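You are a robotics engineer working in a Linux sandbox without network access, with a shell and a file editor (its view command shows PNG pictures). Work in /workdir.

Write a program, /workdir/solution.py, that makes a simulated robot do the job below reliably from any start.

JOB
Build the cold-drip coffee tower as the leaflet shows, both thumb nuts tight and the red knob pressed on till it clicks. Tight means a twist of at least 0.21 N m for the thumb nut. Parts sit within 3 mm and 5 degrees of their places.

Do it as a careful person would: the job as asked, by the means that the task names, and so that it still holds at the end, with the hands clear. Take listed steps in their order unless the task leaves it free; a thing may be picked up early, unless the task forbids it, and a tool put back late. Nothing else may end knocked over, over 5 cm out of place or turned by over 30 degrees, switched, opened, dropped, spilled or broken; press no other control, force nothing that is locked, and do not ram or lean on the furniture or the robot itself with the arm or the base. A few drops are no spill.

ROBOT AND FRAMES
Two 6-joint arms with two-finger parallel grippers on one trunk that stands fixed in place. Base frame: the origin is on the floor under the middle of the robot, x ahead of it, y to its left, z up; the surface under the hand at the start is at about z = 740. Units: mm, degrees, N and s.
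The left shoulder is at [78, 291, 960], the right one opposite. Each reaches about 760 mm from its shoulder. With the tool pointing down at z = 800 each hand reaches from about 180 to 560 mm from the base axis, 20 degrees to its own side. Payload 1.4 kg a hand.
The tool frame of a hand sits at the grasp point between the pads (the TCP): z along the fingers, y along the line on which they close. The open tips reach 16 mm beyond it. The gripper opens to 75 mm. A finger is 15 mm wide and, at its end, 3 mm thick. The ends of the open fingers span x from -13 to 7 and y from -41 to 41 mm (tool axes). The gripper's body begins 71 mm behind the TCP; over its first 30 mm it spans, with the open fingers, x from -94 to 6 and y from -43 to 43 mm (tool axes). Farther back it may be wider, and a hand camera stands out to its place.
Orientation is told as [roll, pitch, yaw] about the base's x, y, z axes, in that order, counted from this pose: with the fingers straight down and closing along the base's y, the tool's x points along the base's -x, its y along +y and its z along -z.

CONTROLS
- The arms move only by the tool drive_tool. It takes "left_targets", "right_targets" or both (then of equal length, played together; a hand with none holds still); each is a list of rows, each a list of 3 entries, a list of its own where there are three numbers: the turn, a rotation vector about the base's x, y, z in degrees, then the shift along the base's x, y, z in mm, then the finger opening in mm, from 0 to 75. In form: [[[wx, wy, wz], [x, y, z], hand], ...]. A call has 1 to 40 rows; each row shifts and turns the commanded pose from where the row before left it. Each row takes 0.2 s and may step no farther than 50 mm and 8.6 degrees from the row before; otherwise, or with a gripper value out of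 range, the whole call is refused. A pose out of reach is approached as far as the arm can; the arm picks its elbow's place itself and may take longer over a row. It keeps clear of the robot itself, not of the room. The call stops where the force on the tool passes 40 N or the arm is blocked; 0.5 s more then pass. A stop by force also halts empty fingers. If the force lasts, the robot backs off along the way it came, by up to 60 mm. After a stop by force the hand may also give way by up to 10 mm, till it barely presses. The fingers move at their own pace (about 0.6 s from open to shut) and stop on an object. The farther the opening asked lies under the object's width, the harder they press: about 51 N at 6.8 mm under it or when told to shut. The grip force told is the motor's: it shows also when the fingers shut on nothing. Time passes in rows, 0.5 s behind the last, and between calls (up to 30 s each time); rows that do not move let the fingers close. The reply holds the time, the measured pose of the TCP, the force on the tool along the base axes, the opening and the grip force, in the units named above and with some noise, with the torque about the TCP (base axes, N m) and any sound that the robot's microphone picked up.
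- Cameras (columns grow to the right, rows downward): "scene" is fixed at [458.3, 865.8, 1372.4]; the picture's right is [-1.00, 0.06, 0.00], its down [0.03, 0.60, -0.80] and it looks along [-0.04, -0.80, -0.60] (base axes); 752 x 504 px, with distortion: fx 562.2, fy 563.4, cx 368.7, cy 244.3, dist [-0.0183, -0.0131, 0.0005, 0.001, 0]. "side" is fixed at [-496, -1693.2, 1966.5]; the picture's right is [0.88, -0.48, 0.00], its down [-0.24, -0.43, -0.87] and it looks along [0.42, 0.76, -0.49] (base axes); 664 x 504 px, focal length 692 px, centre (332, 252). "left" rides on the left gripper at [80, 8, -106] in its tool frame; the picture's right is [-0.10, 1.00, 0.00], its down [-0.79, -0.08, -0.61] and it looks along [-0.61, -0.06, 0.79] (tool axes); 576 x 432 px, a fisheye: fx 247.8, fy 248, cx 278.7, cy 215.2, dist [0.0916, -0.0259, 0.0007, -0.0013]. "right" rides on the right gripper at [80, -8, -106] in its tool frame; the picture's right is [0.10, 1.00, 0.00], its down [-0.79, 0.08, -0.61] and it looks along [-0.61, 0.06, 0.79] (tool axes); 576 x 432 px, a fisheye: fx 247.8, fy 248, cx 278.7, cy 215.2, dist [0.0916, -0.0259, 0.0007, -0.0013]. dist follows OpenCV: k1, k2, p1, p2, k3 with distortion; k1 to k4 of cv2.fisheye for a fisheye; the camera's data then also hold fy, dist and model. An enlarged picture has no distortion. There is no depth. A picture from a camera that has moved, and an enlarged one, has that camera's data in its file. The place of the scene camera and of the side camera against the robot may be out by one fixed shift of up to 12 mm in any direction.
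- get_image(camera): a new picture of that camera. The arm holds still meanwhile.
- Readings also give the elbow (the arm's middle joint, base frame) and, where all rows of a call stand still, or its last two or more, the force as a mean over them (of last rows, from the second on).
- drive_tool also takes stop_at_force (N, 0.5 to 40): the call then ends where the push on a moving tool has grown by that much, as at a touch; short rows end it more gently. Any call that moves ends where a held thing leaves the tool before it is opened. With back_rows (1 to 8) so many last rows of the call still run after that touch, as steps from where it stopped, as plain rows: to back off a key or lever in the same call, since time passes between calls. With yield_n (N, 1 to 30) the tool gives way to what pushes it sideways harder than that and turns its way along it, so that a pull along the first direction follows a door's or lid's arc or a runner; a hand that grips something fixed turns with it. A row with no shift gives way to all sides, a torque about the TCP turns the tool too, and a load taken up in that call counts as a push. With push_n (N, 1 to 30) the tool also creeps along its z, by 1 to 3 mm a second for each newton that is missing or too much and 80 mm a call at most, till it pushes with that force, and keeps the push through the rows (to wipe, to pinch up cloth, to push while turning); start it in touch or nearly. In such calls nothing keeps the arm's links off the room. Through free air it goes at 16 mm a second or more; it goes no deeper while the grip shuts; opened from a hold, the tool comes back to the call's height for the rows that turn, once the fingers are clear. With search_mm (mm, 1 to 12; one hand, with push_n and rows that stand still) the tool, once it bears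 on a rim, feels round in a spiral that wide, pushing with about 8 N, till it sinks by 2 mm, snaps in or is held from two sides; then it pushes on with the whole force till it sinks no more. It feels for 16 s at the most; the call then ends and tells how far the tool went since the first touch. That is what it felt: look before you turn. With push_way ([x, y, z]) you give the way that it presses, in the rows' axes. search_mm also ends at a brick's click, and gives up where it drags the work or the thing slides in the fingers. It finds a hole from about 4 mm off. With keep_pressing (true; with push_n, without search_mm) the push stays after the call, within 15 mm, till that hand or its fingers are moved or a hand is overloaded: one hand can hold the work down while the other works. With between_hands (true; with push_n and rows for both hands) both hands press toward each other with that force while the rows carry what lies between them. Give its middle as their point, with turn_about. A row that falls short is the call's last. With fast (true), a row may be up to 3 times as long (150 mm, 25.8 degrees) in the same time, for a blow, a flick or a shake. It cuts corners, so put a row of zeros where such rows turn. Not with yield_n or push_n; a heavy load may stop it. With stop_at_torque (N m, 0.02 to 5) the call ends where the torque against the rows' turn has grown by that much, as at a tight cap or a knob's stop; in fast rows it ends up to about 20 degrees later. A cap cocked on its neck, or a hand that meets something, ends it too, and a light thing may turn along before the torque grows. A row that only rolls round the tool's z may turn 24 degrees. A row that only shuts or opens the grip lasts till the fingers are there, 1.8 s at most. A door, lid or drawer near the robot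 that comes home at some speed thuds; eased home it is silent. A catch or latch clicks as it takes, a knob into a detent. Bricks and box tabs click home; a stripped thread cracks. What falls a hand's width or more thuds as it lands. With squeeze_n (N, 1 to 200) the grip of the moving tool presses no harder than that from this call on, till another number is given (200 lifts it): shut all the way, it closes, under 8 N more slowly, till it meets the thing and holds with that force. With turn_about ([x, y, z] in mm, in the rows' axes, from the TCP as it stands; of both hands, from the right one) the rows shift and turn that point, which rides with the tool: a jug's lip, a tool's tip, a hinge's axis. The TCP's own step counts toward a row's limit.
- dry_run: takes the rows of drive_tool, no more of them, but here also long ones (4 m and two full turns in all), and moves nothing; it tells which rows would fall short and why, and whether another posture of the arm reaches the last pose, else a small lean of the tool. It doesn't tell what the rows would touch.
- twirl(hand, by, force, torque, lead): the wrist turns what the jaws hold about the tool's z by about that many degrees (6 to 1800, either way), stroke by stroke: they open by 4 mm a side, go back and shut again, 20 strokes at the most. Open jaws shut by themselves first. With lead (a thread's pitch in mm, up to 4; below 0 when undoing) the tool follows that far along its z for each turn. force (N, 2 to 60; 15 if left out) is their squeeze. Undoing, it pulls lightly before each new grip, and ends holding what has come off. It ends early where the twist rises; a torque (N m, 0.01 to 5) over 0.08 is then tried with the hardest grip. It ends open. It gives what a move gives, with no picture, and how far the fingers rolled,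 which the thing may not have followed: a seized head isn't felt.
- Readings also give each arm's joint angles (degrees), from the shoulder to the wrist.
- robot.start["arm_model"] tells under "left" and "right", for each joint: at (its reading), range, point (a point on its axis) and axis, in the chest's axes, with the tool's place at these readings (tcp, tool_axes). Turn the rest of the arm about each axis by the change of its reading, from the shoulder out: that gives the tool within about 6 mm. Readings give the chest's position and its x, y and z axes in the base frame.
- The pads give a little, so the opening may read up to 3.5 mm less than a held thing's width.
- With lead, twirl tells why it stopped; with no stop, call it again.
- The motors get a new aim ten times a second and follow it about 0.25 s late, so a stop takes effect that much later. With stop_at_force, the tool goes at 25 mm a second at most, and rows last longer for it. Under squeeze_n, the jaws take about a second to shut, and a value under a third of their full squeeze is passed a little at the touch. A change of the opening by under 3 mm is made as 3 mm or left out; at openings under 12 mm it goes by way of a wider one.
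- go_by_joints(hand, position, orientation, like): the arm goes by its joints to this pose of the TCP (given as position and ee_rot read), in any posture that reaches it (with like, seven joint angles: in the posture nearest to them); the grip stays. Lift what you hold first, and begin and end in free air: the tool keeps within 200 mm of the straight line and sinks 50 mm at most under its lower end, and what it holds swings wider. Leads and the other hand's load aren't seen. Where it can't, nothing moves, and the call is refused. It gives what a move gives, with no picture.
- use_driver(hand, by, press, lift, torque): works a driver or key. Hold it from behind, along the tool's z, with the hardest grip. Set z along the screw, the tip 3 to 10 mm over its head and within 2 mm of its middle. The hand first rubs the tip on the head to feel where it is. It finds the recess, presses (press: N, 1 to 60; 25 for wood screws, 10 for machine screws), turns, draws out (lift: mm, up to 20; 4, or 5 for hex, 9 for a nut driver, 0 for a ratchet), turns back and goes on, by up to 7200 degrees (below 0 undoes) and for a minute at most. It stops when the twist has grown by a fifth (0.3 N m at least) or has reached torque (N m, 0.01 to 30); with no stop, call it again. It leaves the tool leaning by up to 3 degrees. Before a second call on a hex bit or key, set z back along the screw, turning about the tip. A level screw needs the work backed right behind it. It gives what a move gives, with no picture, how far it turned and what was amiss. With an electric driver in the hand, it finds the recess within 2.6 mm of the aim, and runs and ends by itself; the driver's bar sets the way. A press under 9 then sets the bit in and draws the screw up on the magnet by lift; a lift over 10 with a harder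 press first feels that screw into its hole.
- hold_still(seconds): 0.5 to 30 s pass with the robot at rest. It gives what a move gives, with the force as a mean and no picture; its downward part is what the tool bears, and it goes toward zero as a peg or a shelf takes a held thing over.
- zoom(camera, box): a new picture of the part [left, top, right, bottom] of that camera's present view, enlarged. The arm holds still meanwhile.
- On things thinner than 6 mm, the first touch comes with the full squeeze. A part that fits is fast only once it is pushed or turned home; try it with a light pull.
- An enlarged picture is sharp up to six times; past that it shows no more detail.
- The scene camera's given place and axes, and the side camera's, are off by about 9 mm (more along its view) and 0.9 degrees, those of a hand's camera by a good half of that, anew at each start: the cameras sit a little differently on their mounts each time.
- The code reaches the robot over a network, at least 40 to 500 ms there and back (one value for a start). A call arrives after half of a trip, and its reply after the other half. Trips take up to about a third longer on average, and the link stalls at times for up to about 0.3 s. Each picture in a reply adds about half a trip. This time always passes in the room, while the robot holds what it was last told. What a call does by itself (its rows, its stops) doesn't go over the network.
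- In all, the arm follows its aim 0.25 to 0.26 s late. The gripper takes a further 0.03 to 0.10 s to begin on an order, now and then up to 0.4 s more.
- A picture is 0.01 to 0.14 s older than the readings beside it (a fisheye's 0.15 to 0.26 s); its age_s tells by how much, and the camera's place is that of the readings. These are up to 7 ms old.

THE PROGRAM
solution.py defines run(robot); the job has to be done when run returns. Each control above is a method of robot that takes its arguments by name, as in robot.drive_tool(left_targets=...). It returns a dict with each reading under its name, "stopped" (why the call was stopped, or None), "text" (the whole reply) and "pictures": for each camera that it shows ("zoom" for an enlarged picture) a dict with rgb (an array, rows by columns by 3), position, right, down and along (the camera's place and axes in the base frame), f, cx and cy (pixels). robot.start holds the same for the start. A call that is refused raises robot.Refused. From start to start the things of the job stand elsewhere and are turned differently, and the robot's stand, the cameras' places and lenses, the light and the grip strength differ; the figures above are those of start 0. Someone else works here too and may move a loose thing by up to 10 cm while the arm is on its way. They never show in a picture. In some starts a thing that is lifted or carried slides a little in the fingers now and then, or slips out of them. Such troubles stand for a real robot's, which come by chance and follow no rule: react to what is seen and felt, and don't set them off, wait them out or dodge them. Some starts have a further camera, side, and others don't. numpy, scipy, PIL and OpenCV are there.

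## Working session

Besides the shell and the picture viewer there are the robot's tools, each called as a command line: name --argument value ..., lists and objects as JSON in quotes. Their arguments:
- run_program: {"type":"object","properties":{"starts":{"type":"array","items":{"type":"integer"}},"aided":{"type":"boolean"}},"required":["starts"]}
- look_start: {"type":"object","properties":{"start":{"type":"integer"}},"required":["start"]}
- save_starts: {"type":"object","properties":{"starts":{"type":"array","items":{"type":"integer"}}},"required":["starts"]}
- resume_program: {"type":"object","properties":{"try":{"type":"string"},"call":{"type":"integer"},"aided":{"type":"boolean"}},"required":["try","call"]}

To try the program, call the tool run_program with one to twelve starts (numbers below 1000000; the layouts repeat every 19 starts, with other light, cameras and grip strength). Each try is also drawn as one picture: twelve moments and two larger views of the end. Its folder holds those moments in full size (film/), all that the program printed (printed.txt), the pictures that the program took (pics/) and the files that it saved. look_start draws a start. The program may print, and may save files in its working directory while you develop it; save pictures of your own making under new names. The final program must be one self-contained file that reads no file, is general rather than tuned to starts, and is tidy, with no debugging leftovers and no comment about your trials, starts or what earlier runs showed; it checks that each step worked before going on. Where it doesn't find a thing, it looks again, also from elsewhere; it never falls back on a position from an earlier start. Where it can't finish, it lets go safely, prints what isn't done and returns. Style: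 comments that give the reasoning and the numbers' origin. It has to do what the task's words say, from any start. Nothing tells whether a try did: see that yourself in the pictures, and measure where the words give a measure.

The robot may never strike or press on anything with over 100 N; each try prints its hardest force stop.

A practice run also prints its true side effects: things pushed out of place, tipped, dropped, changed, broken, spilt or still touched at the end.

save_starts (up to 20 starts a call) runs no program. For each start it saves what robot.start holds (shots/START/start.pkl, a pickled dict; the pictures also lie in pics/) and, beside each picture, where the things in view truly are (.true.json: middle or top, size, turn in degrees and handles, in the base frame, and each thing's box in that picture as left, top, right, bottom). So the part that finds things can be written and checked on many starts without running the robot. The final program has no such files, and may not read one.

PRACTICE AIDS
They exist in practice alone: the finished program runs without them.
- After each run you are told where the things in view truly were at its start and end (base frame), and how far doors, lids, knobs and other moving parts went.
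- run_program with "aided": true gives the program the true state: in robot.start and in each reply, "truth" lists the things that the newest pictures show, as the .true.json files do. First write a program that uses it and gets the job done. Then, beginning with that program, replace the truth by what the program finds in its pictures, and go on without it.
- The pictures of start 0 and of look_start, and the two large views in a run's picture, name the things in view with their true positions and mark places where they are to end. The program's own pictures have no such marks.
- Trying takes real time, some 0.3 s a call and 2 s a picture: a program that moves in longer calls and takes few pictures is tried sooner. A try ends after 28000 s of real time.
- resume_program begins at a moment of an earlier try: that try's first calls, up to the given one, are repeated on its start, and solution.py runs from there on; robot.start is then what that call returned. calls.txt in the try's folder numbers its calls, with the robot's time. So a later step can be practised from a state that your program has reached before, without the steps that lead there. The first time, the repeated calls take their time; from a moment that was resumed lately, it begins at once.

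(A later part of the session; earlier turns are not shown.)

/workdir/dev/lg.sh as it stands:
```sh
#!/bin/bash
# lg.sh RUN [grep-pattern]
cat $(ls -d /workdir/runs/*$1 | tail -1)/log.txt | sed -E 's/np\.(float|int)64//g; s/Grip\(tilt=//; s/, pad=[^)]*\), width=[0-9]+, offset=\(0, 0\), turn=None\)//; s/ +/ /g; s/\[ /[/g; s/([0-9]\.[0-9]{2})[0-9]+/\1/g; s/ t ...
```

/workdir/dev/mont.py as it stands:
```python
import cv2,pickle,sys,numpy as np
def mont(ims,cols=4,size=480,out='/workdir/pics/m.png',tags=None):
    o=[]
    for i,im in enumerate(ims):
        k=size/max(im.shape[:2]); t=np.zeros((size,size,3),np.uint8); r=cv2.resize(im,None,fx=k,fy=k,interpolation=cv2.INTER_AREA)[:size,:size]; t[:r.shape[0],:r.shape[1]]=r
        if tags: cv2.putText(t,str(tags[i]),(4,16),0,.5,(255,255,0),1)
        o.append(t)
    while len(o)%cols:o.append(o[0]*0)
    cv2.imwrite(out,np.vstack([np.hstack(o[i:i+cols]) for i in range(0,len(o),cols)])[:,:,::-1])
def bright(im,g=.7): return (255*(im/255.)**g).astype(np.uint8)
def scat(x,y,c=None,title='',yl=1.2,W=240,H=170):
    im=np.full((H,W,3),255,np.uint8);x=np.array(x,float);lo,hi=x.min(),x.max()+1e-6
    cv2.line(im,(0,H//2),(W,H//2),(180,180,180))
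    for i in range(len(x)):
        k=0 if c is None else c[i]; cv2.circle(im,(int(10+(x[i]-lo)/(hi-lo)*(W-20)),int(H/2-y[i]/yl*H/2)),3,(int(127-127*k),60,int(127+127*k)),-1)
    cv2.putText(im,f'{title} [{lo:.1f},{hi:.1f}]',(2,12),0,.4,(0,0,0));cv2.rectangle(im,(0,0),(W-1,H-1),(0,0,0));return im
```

View /workdir/runs/050_start95/film.png

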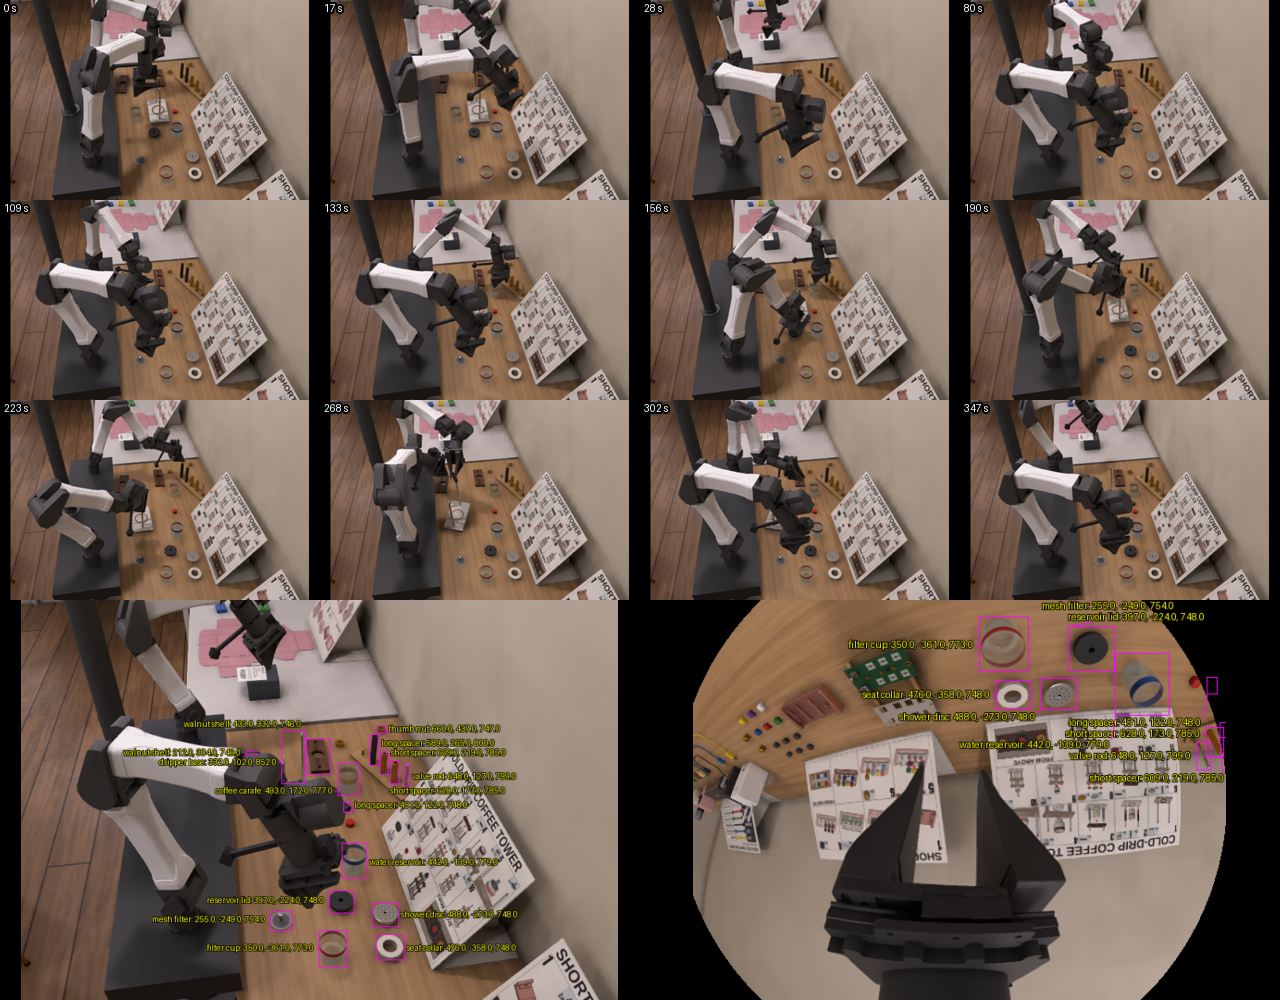

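```bash
cd /workdir; W=170 dev/lg.sh 050_start95 . | grep -v -E "examine|option" | awk -F'[][ ]' '$2>=96 && $2<=138' | head -90; ls runs/050_start95/v | tail -22 | tr '\n' ' '; ls runs/050_start95/cp | tr '\n' ' '; cat dev/sv.py
```

```text
[96 r229] v 49 L base ok q0.90 s2.1 n168 d[2.8 3. -2.3] [0.4 -0.2 0.3]
[97 r230] v 50 R base ok q0.88 s2.3 n151 d[-2.3 2.3 -3.4] [0.3 0.3 -0. ]
[103 r237] rods [7.8, 7.8]
[104 r238] lead [(array([4.88, 0.07, 1.49, 0.03, 0.89, -0.1 ]), array([1.3 , -1.74, -3.8 ])), (array([4.33, 1.82, 1.51, -0.4 , 0.59, -0.09]), array([1.04, 1.42, -3.43]))]
[105 r240] lead [(array([6.33, -0.72, -0.98, 0.36, 1.48, -0.2 ]), array([0.34, -2.4 , -4.92])), (array([4.72, 2.67, -0.87, -0.57, 1.32, 0.07]), array([0.7 , 1.76, -4.36])
[106 r242] lead [(array([6.34, -1.55, -1.66, 0.5 , 1.49, -0.06]), array([0.95, -1.85, -4.37])), (array([4.98, 2.12, -0.84, -0.6 , 1.23, 0.19]), array([-0.02, 2.72, -3.16]
[107 r244] lead [(array([4.58, -0.52, -1.52, 0.23, 1.09, -0.11]), array([0.59, -2.45, -4.31])), (array([3.65, 0.82, -0.55, -0.34, 0.71, 0.05]), array([1.85, 3.33, -3.52])
[108 r247] carried dict_values([array([-0.09, -0.12, -0.39, -4.36, -1.51, 0.52]), array([-0.23, -0.62, -0.05, -3.29, 1.5 , -0.54])]) [array([-6.43, 2.6 , -0.56, -1.18, -1
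[109 r250] stood [array([3.49, -0.39, -3.19, 0.28, 0.85, -0.85]), array([1.51, 1.36, 0.19, 0.18, 0.63, 0.97])]
[109 r250] moved [array([294.41, 65.09]), array([296.58, -61.98])] [7.8, 7.8]
[112 r253] v 51 L base ok q0.92 s1.2 n552 d[-2.2 1.3 1.6] [-0.2 0.2 -0.4]
[113 r255] v 52 R base ok q0.94 s0.7 n373 d[-0.7 -1. 0.1] [-0.1 -0. 0.2]
[113 r256] plan long 2 18.5 left (68, tip=73, 0, -90)
[116 r262] v 53 L long 2 ok q0.90 s0.7 n46 d[-1.4 2.3 0.8] [0.1 -0. -0.3]
[119 r265] v 54 L long 2 ok q1.00 s0.6 n129 d[-0.5 -1. -0.3] [-0.1 0.1 0.1]
[120 r266] take miss [-0.52 0.4 -7.33]
[121 r267] take miss [0.66 0.6 -0. ]
[122 r269] closed 16.0 [-0.25 0.61 0.61 -0.25 -0.55 0.02]
[126 r284] v 55 R base ok q0.69 s2.1 n136 d[3.1 5.3 -1.7] [0.4 -0.4 0.2]
[126 r284] v 55 R base ok q0.75 s2.6 n136 d[2.5 9.3 -11.3] [1.6 -0.2 -0.4]
[126 r284] v 55 R base ok q0.78 s0.7 n109 d[-0. 0.9 -0.3] [0.3 -0.1 0. ]
[126 r284] v 55 R long 2 ok q0.97 s2.2 n69 d[-2.4 -3.4 8.1] [0.4 0.3 -0. ]
[127 r286] v 56 L base ok q0.82 s2.0 n74 d[-1.3 -2.5 2.5] [-0.6 0.3 0. ]
[127 r286] v 56 L long 2 ok q0.78 s1.8 n102 d[0.6 1.4 -0.7] [-0.1 -0.1 -0. ]
[127 r286] inspect [3.99 4.14 29.43] lean 0.5 yaw -66.7
[127 r286] slid? [8.7 1.3] 8.1 8.2 False
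[130 r291] v 57 R base ok q0.84 s0.6 n143 d[-0.1 -0.1 -0. ] [-0. 0. -0.3]
[130 r291] v 57 R long 2 ok q0.97 s2.0 n70 d[-0.7 -2. 1.3] [-1.5 0.8 -0. ]
[131 r292] v 58 L base ok q0.66 s3.4 n46 d[2.4 -2.3 -1. ] [-0.1 -0.2 0.5]
[131 r292] v 58 L base ok q0.71 s1.6 n46 d[7.6 -3.2 -2.4] [-0.3 -0.7 0.7]
[131 r292] v 58 L base ok q0.62 s2.0 n49 d[8. -0.5 -8.9] [-0. -1.2 0.4]
[131 r292] v 58 L base ok q0.79 s2.1 n46 d[8.7 -7.7 -1.8] [-0.5 -0.6 4.1]
[131 r292] v 58 L base ok q0.70 s2.2 n84 d[6.6 5.8 -9.3] [0.9 -1.1 -2.6]
[131 r292] v 58 L base ok q0.44 s3.6 n46 d[57. -0.3 -5.3] [-0.3 -0.8 3.6]
[131 r292] v 58 L base ok q0.62 s0.7 n66 d[9.5 2.4 -2.2] [0.7 -0.4 0.8]
[131 r293] v 58 L long 2 ok q0.80 s2.3 n108 d[0.4 0.5 -0.4] [0. -0.1 -0. ]
[131 r293] inspect [-4.35 -4.96 11.02] lean 0.5 yaw -69.0
[134 r297] v 59 R base ok q0.80 s0.8 n146 d[0.2 0.1 0. ] [-0. -0. -0.3]
[134 r297] v 59 R long 2 ok q0.96 s1.6 n71 d[-0.6 -1.4 0.8] [-1.3 0.7 -0. ]
[135 r299] v 60 L base BAD q0.76 s6.5 n46 d[3.2 -3.9 -1.4] [-0.1 -0.4 1.7]
[135 r299] v 60 L base ok q0.77 s2.5 n46 d[8.8 -3.9 -0.5] [-0.1 -0.9 1.8]
[135 r299] v 60 L base ok q0.70 s1.5 n69 d[0.5 1.6 -1.8] [0.3 0.1 -0.4]
[135 r299] v 60 L base ok q0.79 s1.4 n46 d[7.2 -4.7 0.3] [-0.3 -0.3 1.8]
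[135 r299] v 60 L base ok q0.50 s3.4 n70 d[7.2 15.5 -11.1] [3. -1.1 -4. ]
[135 r299] v 60 L base ok q0.80 s1.1 n46 d[8.8 -9.6 -0.8] [-0.6 -0.1 5.2]
[135 r299] v 60 L base ok q0.45 s2.6 n105 d[40.9 8.6 -7.5] [1.1 -1. -2.9]
[135 r299] v 60 L long 2 ok q0.72 s3.4 n108 d[0.2 0.2 1.1] [0.2 -0.2 -0.1]
[135 r299] v 60 L long 2 ok q0.79 s3.2 n108 d[-1.3 -3.2 -10.6] [-3. 1.3 -0.1]
[135 r299] v 60 L long 2 ok q0.91 s3.1 n120 d[1.2 2.4 -0.4] [2.2 -1.1 -0.1]
[135 r299] inspect [-4.1 -9.34 0.55] lean 0.2 yaw -70.0
[138 r303] v 61 R base BAD q0.20 s2.5 n158 d[-1.1 1.5 -0.2] [0. 0.1 0. ]
[138 r303] v 61 R base ok q0.73 s4.7 n158 d[13.4 -3.6 -1.5] [-1. 0.1 1.4]
[138 r303] v 61 R base ok q0.78 s2.0 n166 d[-0.6 -1.8 -4.8] [-0.2 0.4 -0.2]
[138 r303] v 61 R long 2 BAD q0.52 s6.3 n71 d[2.8 10.8 -1.8] [1.6 -0.9 -0.3]
[138 r304] v 61 R long 2 ok q0.95 s3.7 n71 d[2.4 9.3 14.5] [-1. 0.6 -0.2]
[138 r304] v 61 R long 2 ok q0.87 s0.6 n93 d[0.8 0. 0.6] [-0.1 0. -0. ]
056.jpg 056.pkl 057.jpg 057.pkl 058.jpg 058.pkl 059.jpg 059.pkl 060.jpg 060.pkl 061.jpg 061.pkl 062.jpg 062.pkl 063.jpg 063.pkl 064.jpg 064.pkl 065.jpg 065.pkl 066.jpg 066.pkl 0041.pkl 0046.pkl 0049.seek 0053.examine 0148.pkl 0162.pkl 0164.pkl 0166.pkl #!/usr/bin/env python3
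"""sv.py RUN n1 n2 ... | a-b : montage of overlay views"""
import sys,glob; sys.path.insert(0,'/workdir/dev')
from mont import *
run=glob.glob(f'/workdir/runs/*{sys.argv[1]}')[-1]; ns=[]
for a in sys.argv[2:]:
    ns+=list(range(int(a.split('-')[0]),int(a.split('-')[1])+1)) if '-' in a else [int(a)]
ims=[cv2.imread(f'{run}/v/{n:03d}.jpg') for n in ns]; ims=[i[:,:,::-1] for i in ims if i is not None]
cols=min(len(ims),3 if len(ims)<=6 else 4); mont(ims,cols=cols,size=576 if cols<=3 else 440)
```

```bash
cd /workdir/dev; python3 sv.py 050_start95 55-62; cat src/40_vision.py; sed -n 175,290p src/60_room.py
```

```text
# ---------------------------------------------------------------------------
# Measuring in pictures: a part's edges are drawn where it is expected and
# pulled onto the edges that the picture shows.
# ---------------------------------------------------------------------------

class Lens:
    """Maps points in a camera's axes to the pixels of a fisheye picture or of an enlarged, undistorted one."""

    def __init__(self, picture):
        self.focal = np.array([picture["f"], picture.get("fy", picture["f"])])
        self.centre = np.array([picture["cx"], picture["cy"]])
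        self.size = np.array(picture["rgb"].shape[1::-1])
        self.dist = picture["dist"] if picture.get("model") == "fisheye" else None

    def pixels(self, points):
        flat, depth = points[..., :2], points[..., 2:]
        if self.dist is None:
            return self.centre + self.focal * np.clip(flat / np.maximum(depth, 1e-3), -5, 5)
        out = np.linalg.norm(flat, axis=-1, keepdims=True) + 1e-9
        angle = np.minimum(np.arctan2(out, depth), 1.5)
        return self.centre + self.focal * flat / out * angle * np.polyval([*self.dist[::-1], 1], angle ** 2)

    def shows(self, points, border=4):
        """In the picture, and within the 63 degrees past which a fisheye's image circle darkens."""
        pixels = self.pixels(points)
        return ((pixels > border).all(axis=-1) & (pixels < self.size - 1 - border).all(axis=-1)
                & (points[..., 2] > 0.45 * np.linalg.norm(points, axis=-1)))


def camera_pose(picture):
    return pose(picture["position"], frame(picture["right"], picture["down"], picture["along"]))


class Camera(Frame):
    """A hand's camera. Its mount is off by a good half of a fixed camera's 9 mm and 0.9 degrees."""

    def __init__(self, arm, picture):
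        super().__init__(arm.cell.belief)
        self.lens = Lens(picture)
        self.put(arm, inverse(arm.read) @ camera_pose(picture), [4, 4, 4, 0.35, 0.35, 0.35])

    def box(self, points):
        """The square to enlarge so that it holds the points, or None if they are out of view."""
        points = carry(inverse(self.pose()), points)
        pixels = self.lens.pixels(points[self.lens.shows(points)])
        if len(pixels) == 0:
            return None
        # Enlarging more than six times shows no more detail.
        half = np.clip(np.ptp(pixels, axis=0).max() / 2, self.lens.size[0] / 12, self.lens.size[1] / 2 - 1)
        middle = np.clip((pixels.min(axis=0) + pixels.max(axis=0)) / 2, half, self.lens.size - 1 - half)
        return [int(value) for value in (*(middle - half), *(middle + half))]


def sample(image, pixels, mode=cv2.INTER_LINEAR):
    pixels = pixels.astype(np.float32)
    return cv2.remap(image, pixels[..., 0], pixels[..., 1], mode, borderMode=cv2.BORDER_REPLICATE)


def blurred(image, sigma):
    return cv2.GaussianBlur(image, (0, 0), sigma)


def doubled(normals):
    """Directions at twice their angle, so that light-to-dark and dark-to-light count alike."""
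    x, y = normals[..., 0], normals[..., 1]
    return np.stack([x * x - y * y, 2 * x * y], axis=-1)


def edge_field(image, faint):
    """Each pixel's doubled edge normal, of length near 1 where the contrast is well over faint."""
    slopes = np.stack([cv2.Sobel(image, cv2.CV_32F, *order, scale=1 / 8) for order in ((1, 0), (0, 1))], axis=-1)
    field = doubled(slopes).sum(axis=2)
    return field / (np.linalg.norm(field, axis=-1, keepdims=True) + faint ** 2)


class View:
    """One picture and its edges. To spare memory, what else is derived from it is kept for the latest views only."""

    FAINT = 0.035       # change of log colour per pixel that wood grain and noise stay under

    def __init__(self, camera, picture, reads):
        self.camera, self.lens, self.reads, self.rgb = camera, Lens(picture), reads, picture["rgb"]
        self.field = edge_field(self.image(), self.FAINT)

    @functools.lru_cache(maxsize=2)
    def image(self):
        """The picture as log colour, in which neither exposure nor colour cast changes an edge."""
        return blurred(np.log(self.rgb.astype(np.float32) + 16), 0.8)

    @functools.lru_cache(maxsize=6)
    def softened(self, blur):
        return blurred(self.field, blur)

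    def draw(self, T, points, ways):
        """Pixels and normals of edge points, and how the pixels move per mm or degree of the part."""
        pixels = self.lens.pixels(carry(T, points))
        motion = np.stack([self.lens.pixels(carry(T, points + step)) - pixels for step in np.eye(3) * 0.1], 2) * 10
        tangents = np.einsum("nij,nj->ni", motion, ways)
        normals = tangents[:, ::-1] * (1, -1) / (np.linalg.norm(tangents, axis=1, keepdims=True) + 1e-9)
        return pixels, normals, np.dstack([motion, np.radians(np.cross(points[:, None], motion))])

    def agreement(self, pixels, normals, blur):
        """How well edges at these pixels lie along the picture's, to within blur pixels."""
        field = self.softened(2 ** round(np.log2(max(blur, 1))))
        return np.einsum("...nk,nk->...n", sample(field, pixels), doubled(normals).astype(np.float32))

    def search(self, pixels, normals, motion, cov):
        """The twist that lays the drawn edges best on the picture's.

        Rods and rims have many parallel edges, each a false fit to get stuck on. So twists
        are drawn from all that the covariance allows, and the best breed in ever finer steps.
        """
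        chance, root = self.camera.parent.cell.chance, np.linalg.cholesky(cov)
        few = chance.permutation(len(pixels))[:130]
        pixels, normals, motion = pixels[few], normals[few], motion[few] @ root
        across = np.einsum("ni,nij->nj", normals, motion)
        spread = np.percentile(np.linalg.norm(across, axis=1), 85)
        motion = motion.reshape(-1, 6).T.astype(np.float32)
        draws = 1.5 * chance.normal(size=(int(np.clip(300 * spread, 600, 4000)), 6))
        for step in np.geomspace(max(spread / 3, 1.5), 0.7, 4 + int(spread > 10)):
            moved = pixels + (draws.astype(np.float32) @ motion).reshape(len(draws), -1, 2)
            score = np.maximum(self.agreement(moved, normals, step * 0.7), 0).mean(axis=1)
            order = np.argsort(-score * (1 - 0.004 * (draws ** 2).sum(axis=1)))     # ties go to the nearer one
            best = draws[order[0]]
            scatter = np.linalg.cholesky(np.linalg.inv(2 * np.eye(6) + across.T @ across / len(few) / (step / 2) ** 2))
            draws = draws[order[:40]]
            draws = np.vstack([draws, draws.repeat(25, axis=0) + chance.normal(size=(1000, 6)) @ scatter.T])
        return root @ best

    def nearest_edges(self, pixels, normals, sigma):
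        """Along each normal: the offset to the picture's edge, and how sure that match is (0 to 1)."""
        offsets = np.arange(-int(2.5 * sigma) - 2.5, int(2.5 * sigma) + 2.6, 0.5)
        lines = pixels[:, None] + offsets[:, None] * normals[:, None]
        aside = (normals[:, ::-1] * (1, -1))[:, None]
        profile = np.mean([sample(self.image(), lines + k * aside, cv2.INTER_CUBIC) for k in (-1.5, 0, 1.5)], axis=0)
        contrast = np.linalg.norm(profile[:, 2:] - profile[:, :-2], axis=2)
        before, here, after = contrast[:, :-2], contrast[:, 1:-1], contrast[:, 2:]
        peak = (here > before) & (here >= after)
        offsets = offsets[2:-2] + peak * 0.25 * (before - after) / np.minimum(before + after - 2 * here, -1e-6)
        parallel = (sample(self.field, lines[:, 2:-2]) * doubled(normals)[:, None]).sum(axis=2)
        weights = peak * np.maximum(parallel, 0) * np.exp(-0.5 * (offsets / sigma) ** 2)
        total = weights.sum(axis=1)
        return (weights * offsets).sum(axis=1) / (total + 1e-9), np.minimum(total / 0.5, 1)

    def fit(self, T, cov, points, ways):
        """Fit a part that is expected at T (camera axes) with the given covariance.

        Returns what the picture tells about the part's twist from T, as information matrix
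        and pull; then the fit's quality and surprise.
        """
        cov = cov + 1e-6 * np.eye(6)
        prior = np.linalg.inv(cov)
        pixels, normals, motion = self.draw(T, points, ways)
        twist = self.search(pixels, normals, motion, cov)
        # Sizes are known to about 0.15 mm and edges to 0.3 px. These errors are shared by
        # neighbouring points, so all points together count as no more than 16.
        noise = np.hypot(0.3, 0.15 * self.lens.focal[0] / np.linalg.norm(carry(T, points), axis=1).mean())
        share = min(16 / len(points), 0.2)
        # Growing the part by 0.1 mm is a seventh unknown: it keeps size from passing for distance.
        outward = points - points.mean(axis=0)
        outward *= 0.1 / np.sqrt((outward ** 2).sum(axis=1).mean())
        for sigma in np.geomspace(max(3 * noise, 2.5), max(noise, 0.8), 5):
            pixels, normals, motion = self.draw(nudged(T, twist), points, ways)
            slopes = np.einsum("ni,nij->nj", normals, motion)
            offsets, sure = self.nearest_edges(pixels, normals, sigma)
            weights = sure * share / noise ** 2
            growth = (slopes[:, :3] * outward).sum(axis=1)
            mixed = slopes.T @ (weights * growth)
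            weighted = slopes.T * weights - np.outer(mixed, weights * growth) / (1 + weights @ growth ** 2)
            information, pull = weighted @ slopes, weighted @ (offsets + slopes @ twist)
            twist = np.linalg.solve(information + prior, pull)
        return information, pull, sure.mean(), np.sqrt(twist @ prior @ twist)


# A measurement of a pose. Quality is the share of the drawn edges that found an edge, surprise
# how many standard deviations it lies from the expected pose, share how much of it is in view, and
# count how many edge points that makes.
Fit = collections.namedtuple("Fit", "information pull quality surprise slopes share count")


                # Rows are short near both ends, where things are close and the tool must not swing out.
                pace = np.clip(min(gap(end, following)[0] for end in (path[0], last)) / 100, 0.35, 1)
                if (np.array(gap(path[-1], following)) > (min(36 * pace, 2 * margin), min(7.5, margin / 2))).any():
                    path.append(here)
            path.append(fine[-1])
        reply = self.drive({arm: path[1:]}, rest=3)
        if reply["stopped"]:
            raise Trouble(f"the {arm.side} arm was stopped on its way: {reply['stopped']}")
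        return True

    def picture(self, arm, box=None):
        """A new view by the arm's camera: its whole picture, or a part of it enlarged."""
        if box is None:
            picture = self.call("get_image", camera=arm.side)["pictures"][arm.side]
        else:
            picture = self.call("zoom", camera=arm.side, box=box)["pictures"]["zoom"]
        arm.note_pose(camera_pose(picture) @ inverse(arm.camera.rest))
        return View(arm.camera, picture, {each: each.read for each in self.arms})

    def closeup(self, arm, points):
        box = arm.camera.box(points)
        return self.picture(arm, box) if box else None

    def recall(self, reads):
        """Think of the arms as standing where they did for an earlier view."""
        for arm, read in reads.items():
            arm.note_pose(read)

    def hidden(self, points, eye, owner, but=None, planned=False):
        """Which points something hides from the owner's camera. Solids are swollen, as their places are unsure.

        A view that is only planned keeps well clear of the platform.
        """
        solids = [(body.shape, body.pose(), 0.8) for body in self.things() if body is not but
                  and balls_hide(np.r_[body.middle(), body.shape.extent][None], points, eye).any()]
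        solids.append((PLATFORM, np.eye(4), 14 if planned else 2))
        hidden = np.zeros(len(points), bool)
        for arm in self.arms:
            T, foreign = arm.pose(), arm is not owner
            if (foreign or not planned) and balls_hide(np.r_[carry(T, (-20, 0, -80)), 150][None], points, eye).any():
                solids += [(hull, T @ pose((0, y, 0)), 1 + 2 * foreign) for hull, y in hand_solids(arm.width, foreign)]
            if foreign:
                hidden |= balls_hide(arm.chain.balls(arm.chain.angles(T)[0]), points, eye)
        for solid, T, swell in solids:
            back = inverse(T)
            hidden |= solid.hides(carry(back, points), carry(back, eye), swell)
        return hidden

    def compare(self, view, body, riders=()):
        """Fit the body in the view, as one piece with its riders. Returns None if too little can show there."""
        def seen(mean):
            return inverse(view.camera.pose(mean)) @ body.pose(mean)

        self.recall(view.reads)
        T, owner, eye = seen(self.belief.mean), view.camera.parent, view.camera.pose()[:3, 3]
        nearest = min(np.linalg.norm(carry(T, point)) for point in ((0, 0, 0), (0, 0, body.shape.height)))
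        step = np.clip(5 * nearest / view.lens.focal[0], 1, 4)      # points about 5 pixels apart
        edges = []
        for part in (body, *riders):
            points, ways = part.shape.shown(part.pose()).edges(carry(inverse(part.pose()), eye), step)
            rest = inverse(body.pose()) @ part.pose()
            keep = view.lens.shows(carry(T @ rest, points))
            if keep.any() and part is not owner.fingers:
                keep[keep] = ~self.hidden(carry(part.pose(), points[keep]), eye, owner, part)
            edges.append((carry(rest, points), ways @ rest[:3, :3].T, keep))
        points, ways, keep = map(np.concatenate, zip(*edges))
        if keep.sum() < 15:
            return None
        slopes = self.belief.slopes(seen, np.union1d(view.camera.slots(), body.slots()))
        fit = view.fit(T, slopes @ self.belief.cov @ slopes.T, points[keep], ways[keep])
        return Fit(*fit, slopes, keep.mean(), keep.sum())

    def measure(self, view, body, least=0.6, most=5.0, riders=()):
        """Let the belief take the body's fit in the view, if that is good and credible. Returns its quality, or 0."""
        fit = self.compare(view, body, riders) if view else None
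        if fit is None or fit.quality < least or fit.surprise > most:
            return 0
        self.belief.update(fit.slopes, fit.information, fit.pull)
        return fit.quality

    def remeasure(self, view, body, doubts, least, riders=()):
        """Measure a thing that may be well off its place, under one doubt after another. Returns whether it was seen.

        A true fit mostly has a quality over 0.75, so the search goes on till then, and the best fit is kept.
        A wide search also finds false fits more easily, so each further doubt has to earn 0.05 more.
        """
        belief = self.belief
        start = belief.mean.copy()
        best = (least, start, belief.cov.copy())
        for level, doubt in enumerate(doubts):
            doubt()
            wide = belief.cov.copy()
            quality = self.measure(view, body, 0.3, riders=riders)
            if quality and level:       # the edges were drawn for the old place, so a second fit is truer
                belief.cov = wide.copy()
                quality = self.measure(view, body, 0.3, riders=riders)
            if quality - 0.05 * level > best[0]:
                best = (quality - 0.05 * level, belief.mean, belief.cov)
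            belief.mean, belief.cov = start.copy(), wide
            if quality > 0.75:
                break
        belief.mean, belief.cov = best[1:]
        return best[0] > least


def balls_hide(balls, points, eye):
    way = eye - points
    toward = balls[:, None, :3] - points
    share = np.clip((toward * way).sum(axis=2) / (way * way).sum(axis=1), 0, 1)
    return (np.linalg.norm(toward - share[..., None] * way, axis=2) < balls[:, 3:]).any(axis=0)
```

View /workdir/pics/m.png

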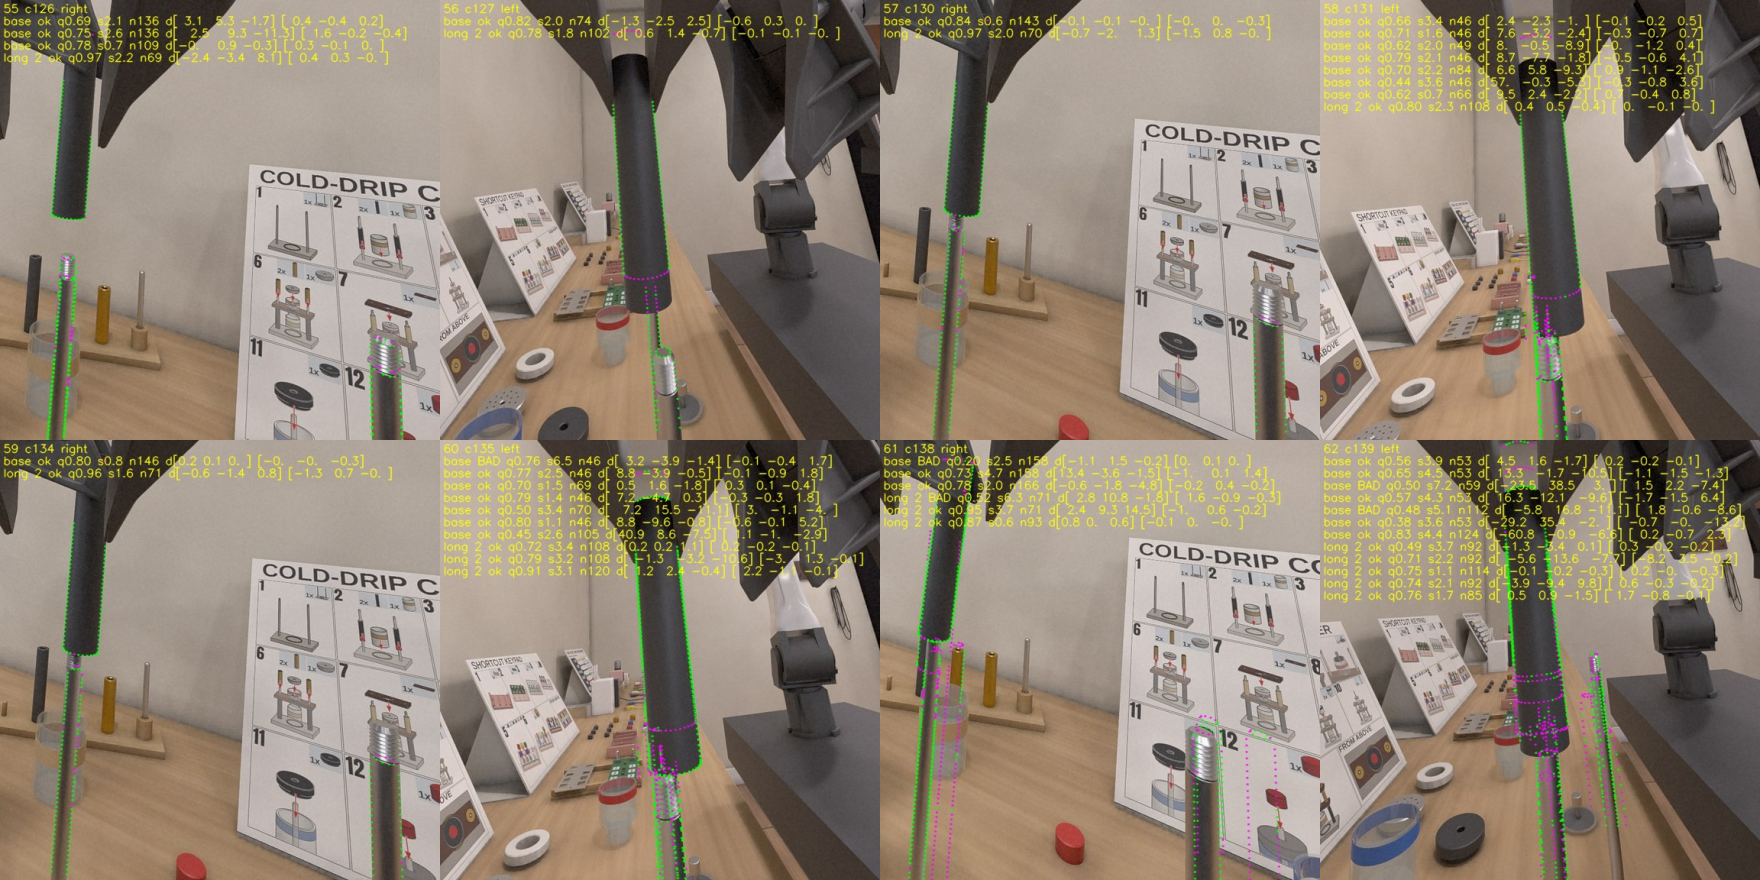

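```bash
cd /workdir; W=190 dev/lg.sh 050_start98 . | grep -v -E "examine|option" | awk -F'[][ ]' '$2>=680 && $2<=812' | grep -v -E "centre|take miss" | tail -120
```

```text
[710 r1668] nut at [61.42 -0.15 215.04] 1200 92.82
[712 r1689] sweep 0 150 [0.56 -2.7 3.4 ] 0.08 26.2
[714 r1698] sweep 150 0 [1.45 -1.26 0.38] 0.01 38.1
[715 r1699] v 217 R base ok q0.89 s0.7 n751 d[-0.2 0. 0.1] [-0. 0. -0.1]
[715 r1699] v 217 R nut 1 ok q0.94 s0.5 n89 d[-0. -0. -0.2] [0. -0. -0.]
[716 r1701] v 218 L base ok q0.77 s1.4 n482 d[0.6 -1.7 -0. ] [-0.1 0. 0.2]
[716 r1701] v 218 L nut 1 ok q0.64 s3.5 n173 d[-0.6 -0.2 0. ] [-0. -0.2 0. ]
[716 r1701] nut at [61.41 -0.1 214.58] 1350 92.76
[719 r1720] sweep 0 150 [0.25 -2.92 3.45] 0.06 26.2
[721 r1732] sweep 150 0 [0.92 -1.12 0.37] -0.01 38.1
[722 r1734] v 219 R base ok q0.88 s0.6 n745 d[-0.1 -0.2 0.1] [-0.1 0. -0. ]
[722 r1734] v 219 R nut 1 ok q0.93 s0.6 n84 d[-0. -0.1 -0.2] [0. -0.1 -0. ]
[723 r1735] v 220 L base ok q0.77 s1.1 n487 d[0.3 -1.3 -0. ] [-0.1 0.1 0.2]
[723 r1735] v 220 L nut 1 ok q0.64 s3.6 n174 d[-0.6 -0.2 -0. ] [-0. -0.2 0. ]
[723 r1735] nut at [61.4 -0.09 214.1 ] 1500 92.74
[727 r1758] sweep 0 150 [0.87 -3.1 7.51] 0.05 26.2
[729 r1774] sweep 150 0 [0.96 -1.23 0.51] -0.03 38.4
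[730 r1776] v 221 R base ok q0.89 s0.7 n753 d[-0.3 -0.2 -0. ] [-0. 0. -0.1]
[730 r1776] v 221 R nut 1 ok q0.93 s0.6 n87 d[-0. -0. -0.3] [0. -0. -0.]
[731 r1777] v 222 L base ok q0.70 s1.3 n496 d[-0.2 -1.6 0.6] [-0. 0.1 0.4]
[731 r1778] v 222 L base ok q0.78 s0.8 n496 d[0.3 -1.3 0.4] [0. 0.2 0.3]
[731 r1778] v 222 L base ok q0.79 s0.2 n508 d[-0.3 0.1 0.1] [0. 0.1 -0. ]
[731 r1778] v 222 L nut 1 ok q0.62 s3.1 n173 d[-0.5 -0.1 -0. ] [-0. -0.2 0. ]
[731 r1778] nut at [61.47 -0.07 213.52] 1650 92.67
[734 r1797] sweep 0 150 [-0.68 -1.3 2.81] 0.06 26.9
[736 r1805] sweep 150 0 [1.07 -0.98 0.35] 0.03 37.7
[737 r1806] v 223 R base ok q0.89 s0.6 n744 d[0. -0.2 0.2] [-0.1 0. -0. ]
[737 r1806] v 223 R nut 1 ok q0.95 s0.5 n80 d[-0. -0. -0.2] [0.1 0. -0. ]
[738 r1808] v 224 L base ok q0.78 s0.8 n485 d[0.1 -0.7 0.2] [0. 0.1 0.2]
[738 r1808] v 224 L nut 1 ok q0.61 s3.7 n173 d[-0.6 -0.2 0. ] [-0. -0.2 0. ]
[738 r1808] nut at [61.38 -0.1 213.1 ] 1800 92.69
[741 r1819] sweep 0 20 [-1.41 0.93 0.04] 0.05 26.9
[742 r1826] sweep 20 40 [-0.34 -0.6 0.04] 0.08 26.9
[743 r1833] sweep 40 60 [-1.4 0.09 -0.08] 0.05 26.9
[744 r1840] sweep 60 80 [-1.05 -0.79 -0.29] 0.02 26.9
[745 r1847] sweep 80 100 [-0.9 -0.63 0.87] 0.06 26.9
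[746 r1853] sweep 100 120 [-0.78 0.08 0.81] 0.01 26.9
[747 r1860] sweep 120 140 [-0.43 -0.45 0.61] 0.05 26.9
[748 r1865] sweep 140 150 [0.54 -1.37 3.65] 0.06 26.9
[750 r1872] sweep 150 0 [1.04 -1.04 0.52] -0.05 37.7
[751 r1873] v 225 R base ok q0.89 s0.7 n739 d[-0.3 -0.3 -0. ] [-0. 0. -0.1]
[751 r1873] v 225 R nut 1 ok q0.95 s0.8 n75 d[-0. -0.1 -0.4] [0.1 -0. -0. ]
[752 r1875] v 226 L base ok q0.78 s1.1 n487 d[0.4 -1.3 0.2] [-0.1 0. 0.1]
[752 r1875] v 226 L nut 1 ok q0.67 s2.9 n174 d[-0.4 -0.1 -0.1] [-0. -0.2 0. ]
[752 r1875] nut at [61.5 -0.07 212.44] 1950 92.65
[755 r1886] sweep 0 20 [-0.36 -0.32 0.2 ] 0.02 26.5
[756 r1891] sweep 20 40 [0.22 -1.3 0.77] 0.05 26.5
[757 r1898] sweep 40 60 [0.28 -0.83 1.14] 0.01 26.5
[758 r1904] sweep 60 80 [-0.7 -0.51 -0.02] 0.06 26.5
[759 r1910] sweep 80 100 [-1.4 0.35 0.71] 0.02 26.5
[760 r1917] sweep 100 120 [-0.74 -1.06 1.04] 0.06 26.5
[761 r1923] sweep 120 140 [1.41 -2.41 6.14] 0.03 26.5
[762 r1930] sweep 140 150 [0.53 -3.52 5.59] 0.06 26.5
[764 r1942] sweep 150 0 [1.04 -1.01 0.19] -0.03 38.4
[765 r1944] v 227 R base ok q0.88 s1.5 n734 d[0.7 -0.4 0.3] [-0.1 -0. 0.4]
[765 r1944] v 227 R nut 1 ok q0.93 s0.7 n77 d[-0. -0.1 -0.2] [0.1 -0.1 -0. ]
[766 r1946] v 228 L base ok q0.78 s1.0 n494 d[-0.1 -1.6 0.1] [-0.1 0.1 0.2]
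[766 r1946] v 228 L nut 1 ok q0.66 s3.5 n174 d[-0.6 -0.1 0. ] [-0. -0.2 0. ]
[766 r1946] nut at [61.4 -0.14 212.06] 2100 93.00
[769 r1958] sweep 0 20 [-0.65 0.9 0.69] 0.05 26.2
[770 r1964] sweep 20 40 [-0.87 -0.55 0.32] 0.06 26.2
[771 r1971] sweep 40 60 [-0.75 -0.6 0.21] 0.03 26.2
[772 r1977] sweep 60 80 [-1.63 -0.43 -0.3 ] 0.06 26.2
[773 r1984] sweep 80 100 [-1.44 -0.42 0.37] 0.11 26.2
[774 r1990] sweep 100 120 [-0.44 -1.8 2.89] 0.16 26.2
[776 r2000] sweep 120 0 [1.8 -1.23 0.7 ] 0.0 38.1
[777 r2002] v 229 R base ok q0.81 s1.0 n743 d[-0.2 0.4 -0. ] [-0. 0. -0.3]
[777 r2002] v 229 R nut 1 ok q0.97 s1.8 n77 d[-0. -0.3 -0.6] [0.1 -0.1 -0. ]
[778 r2003] v 230 L base ok q0.76 s1.4 n487 d[0.5 -1.5 0.1] [-0.1 0.1 0.3]
[778 r2003] v 230 L nut 1 ok q0.69 s3.6 n174 d[-0.6 -0.1 0.1] [0. -0.2 0. ]
[778 r2003] nut at [61.35 -0.29 211.74] 2220 92.77
[781 r2014] sweep 0 4 [0.44 0.43 4.38] 0.14 26.2
[782 r2022] sweep 4 8 [-0.12 0.01 3.26] 0.18 26.2
[783 r2029] sweep 8 12 [0.16 -1.29 3.86] 0.12 26.2
[784 r2035] sweep 12 16 [0.05 -1.34 3.11] 0.14 26.2
[785 r2043] sweep 16 20 [-0.3 -1.62 2. ] 0.13 26.2
[786 r2050] sweep 20 24 [-1.45 -1.97 0.58] 0.19 26.2
[787 r2058] sweep 24 28 [-1.45 -2.19 0.22] 0.13 26.2
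[788 r2063] sweep 28 32 [-1. -2.34 1.6 ] 0.12 26.2
[789 r2071] sweep 32 36 [-2.09 -2.1 0.02] 0.17 26.2
[790 r2077] sweep 36 40 [-2.01 -2.52 0.29] 0.21 26.2
[791 r2083] sweep 40 44 [-3.31 -1.33 0.38] 0.15 26.2
[792 r2090] sweep 44 48 [-2.38 -2.29 0.58] 0.14 26.2
[793 r2097] sweep 48 52 [-2.88 -1.87 -0.15] 0.13 26.2
[794 r2104] sweep 52 56 [-3.47 -2.16 0.18] 0.18 26.2
[795 r2109] sweep 56 60 [-2.76 -2.03 0.59] 0.17 26.2
[797 r2115] sweep 60 0 [1.57 -1.07 0.21] 0.0 38.1
[798 r2116] v 231 R base BAD q0.17 s2.7 n744 d[1. -1.2 0.4] [-0.1 -0. -0.8]
[798 r2116] v 231 R base BAD q0.18 s2.2 n744 d[10.4 -2.1 9.4] [-0.2 -1.4 -0.8]
[798 r2117] v 231 R base BAD q0.21 s2.4 n744 d[-17. 0.5 -12.2] [0.6 2.1 -0.9]
[798 r2117] v 231 R base ok q0.42 s3.4 n744 d[7.2 53.8 0.4] [-0. -0.1 4.4]
[798 r2117] v 231 R base ok q0.52 s0.7 n630 d[1.5 -0.2 -0.5] [-0. -0. -4.9]
[799 r2118] v 232 L base BAD q0.16 s4.4 n475 d[5.3 8. -1.9] [0.7 -0.6 0.1]
[799 r2118] v 232 L base BAD q0.18 s4.7 n475 d[-22. 25.6 5. ] [2.3 2.3 -1.2]
[799 r2119] v 232 L base BAD q0.19 s3.5 n475 d[-18.5 14.2 4. ] [0.6 1.3 2.9]
[799 r2119] v 232 L base BAD q0.18 s1.6 n475 d[-13.4 19.4 1.4] [1.2 0.2 -0.2]
[799 r2119] nut at [62. 0. 212.] 2280 92.77
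[800 r2120] twist [0.13 0.14 0.15] 212.0
[802 r2124] TROUBLE fitting the nut is not on its rod
[805 r2129] v 233 R base BAD q0.13 s3.1 n1159 d[-7.4 -4.2 -1.7] [-0.2 0.5 -0.4]
[805 r2129] v 233 R base BAD q0.13 s3.9 n1159 d[-27.3 -3.8 -16.3] [-0.8 4.3 0.6]
[805 r2129] v 233 R base BAD q0.17 s3.0 n1159 d[-22.6 -4. -17. ] [0.6 3.1 -1. ]
[805 r2129] v 233 R base BAD q0.16 s3.1 n1159 d[-6. -5.1 -16.8] [0.2 3.2 -2. ]
[806 r2131] v 234 L base BAD q0.16 s5.1 n381 d[-11.5 -5.5 1.8] [-0.5 1. 0.2]
[806 r2131] v 234 L base BAD q0.15 s2.1 n381 d[-18.4 -6.1 7.6] [-1. 2.1 -0.4]
[806 r2131] v 234 L base BAD q0.20 s4.4 n381 d[16.9 -11.2 5.4] [-0.5 -0.3 -3.8]
[806 r2131] v 234 L base BAD q0.09 s5.1 n381 d[83.5 -22.9 -1.6] [-1.1 -1.4 -5.3]
[806 r2131] check False [0. 0. 0. 0. 0. 0.] [1.5 1.5 3. 3. 3. 1. ]
[808 r2136] v 235 R base BAD q0.12 s3.0 n1129 d[-0.5 10.1 -0.2] [1.1 0.1 -0.6]
[808 r2136] v 235 R base BAD q0.18 s5.2 n1129 d[-4.7 47.7 -0.2] [5.4 1.1 -1.2]
[808 r2137] v 235 R base BAD q0.27 s5.8 n1129 d[4.7 25.9 -1.2] [0.9 -0.1 11.1]
[808 r2137] v 235 R base BAD q0.11 s5.1 n1129 d[24.3 52.2 13.1] [-1.4 -2.2 19.4]
[809 r2138] v 236 L base BAD q0.19 s5.1 n366 d[-11.5 -5.5 1.8] [-0.5 1. 0.2]
[809 r2138] v 236 L base BAD q0.16 s6.4 n366 d[20. -16.2 6.2] [-4. -2.1 -4.2]
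[809 r2138] v 236 L base BAD q0.19 s5.6 n366 d[10.5 -10.1 5.2] [-3.6 -0.6 -8.2]
[809 r2138] v 236 L base BAD q0.20 s2.9 n366 d[13.7 -1.5 -1.7] [-2. -0.7 -13.7]
[809 r2138] check False [0. 0. 0. 0. 0. 0.] [1.5 1.5 3. 3. 3. 1. ]
[809 r2138] TROUBLE nut 1 the nut is not on its rod truth [([276.0, 50.0, 959.0], 23.0, 0)] base [([237.0, 2.0, 852.0], -130.0, 0)]
[809 r2138] CP nut 1
[812 r2147] sighting nut 1 [223.1 8.4 754. ] 90 0.22
```

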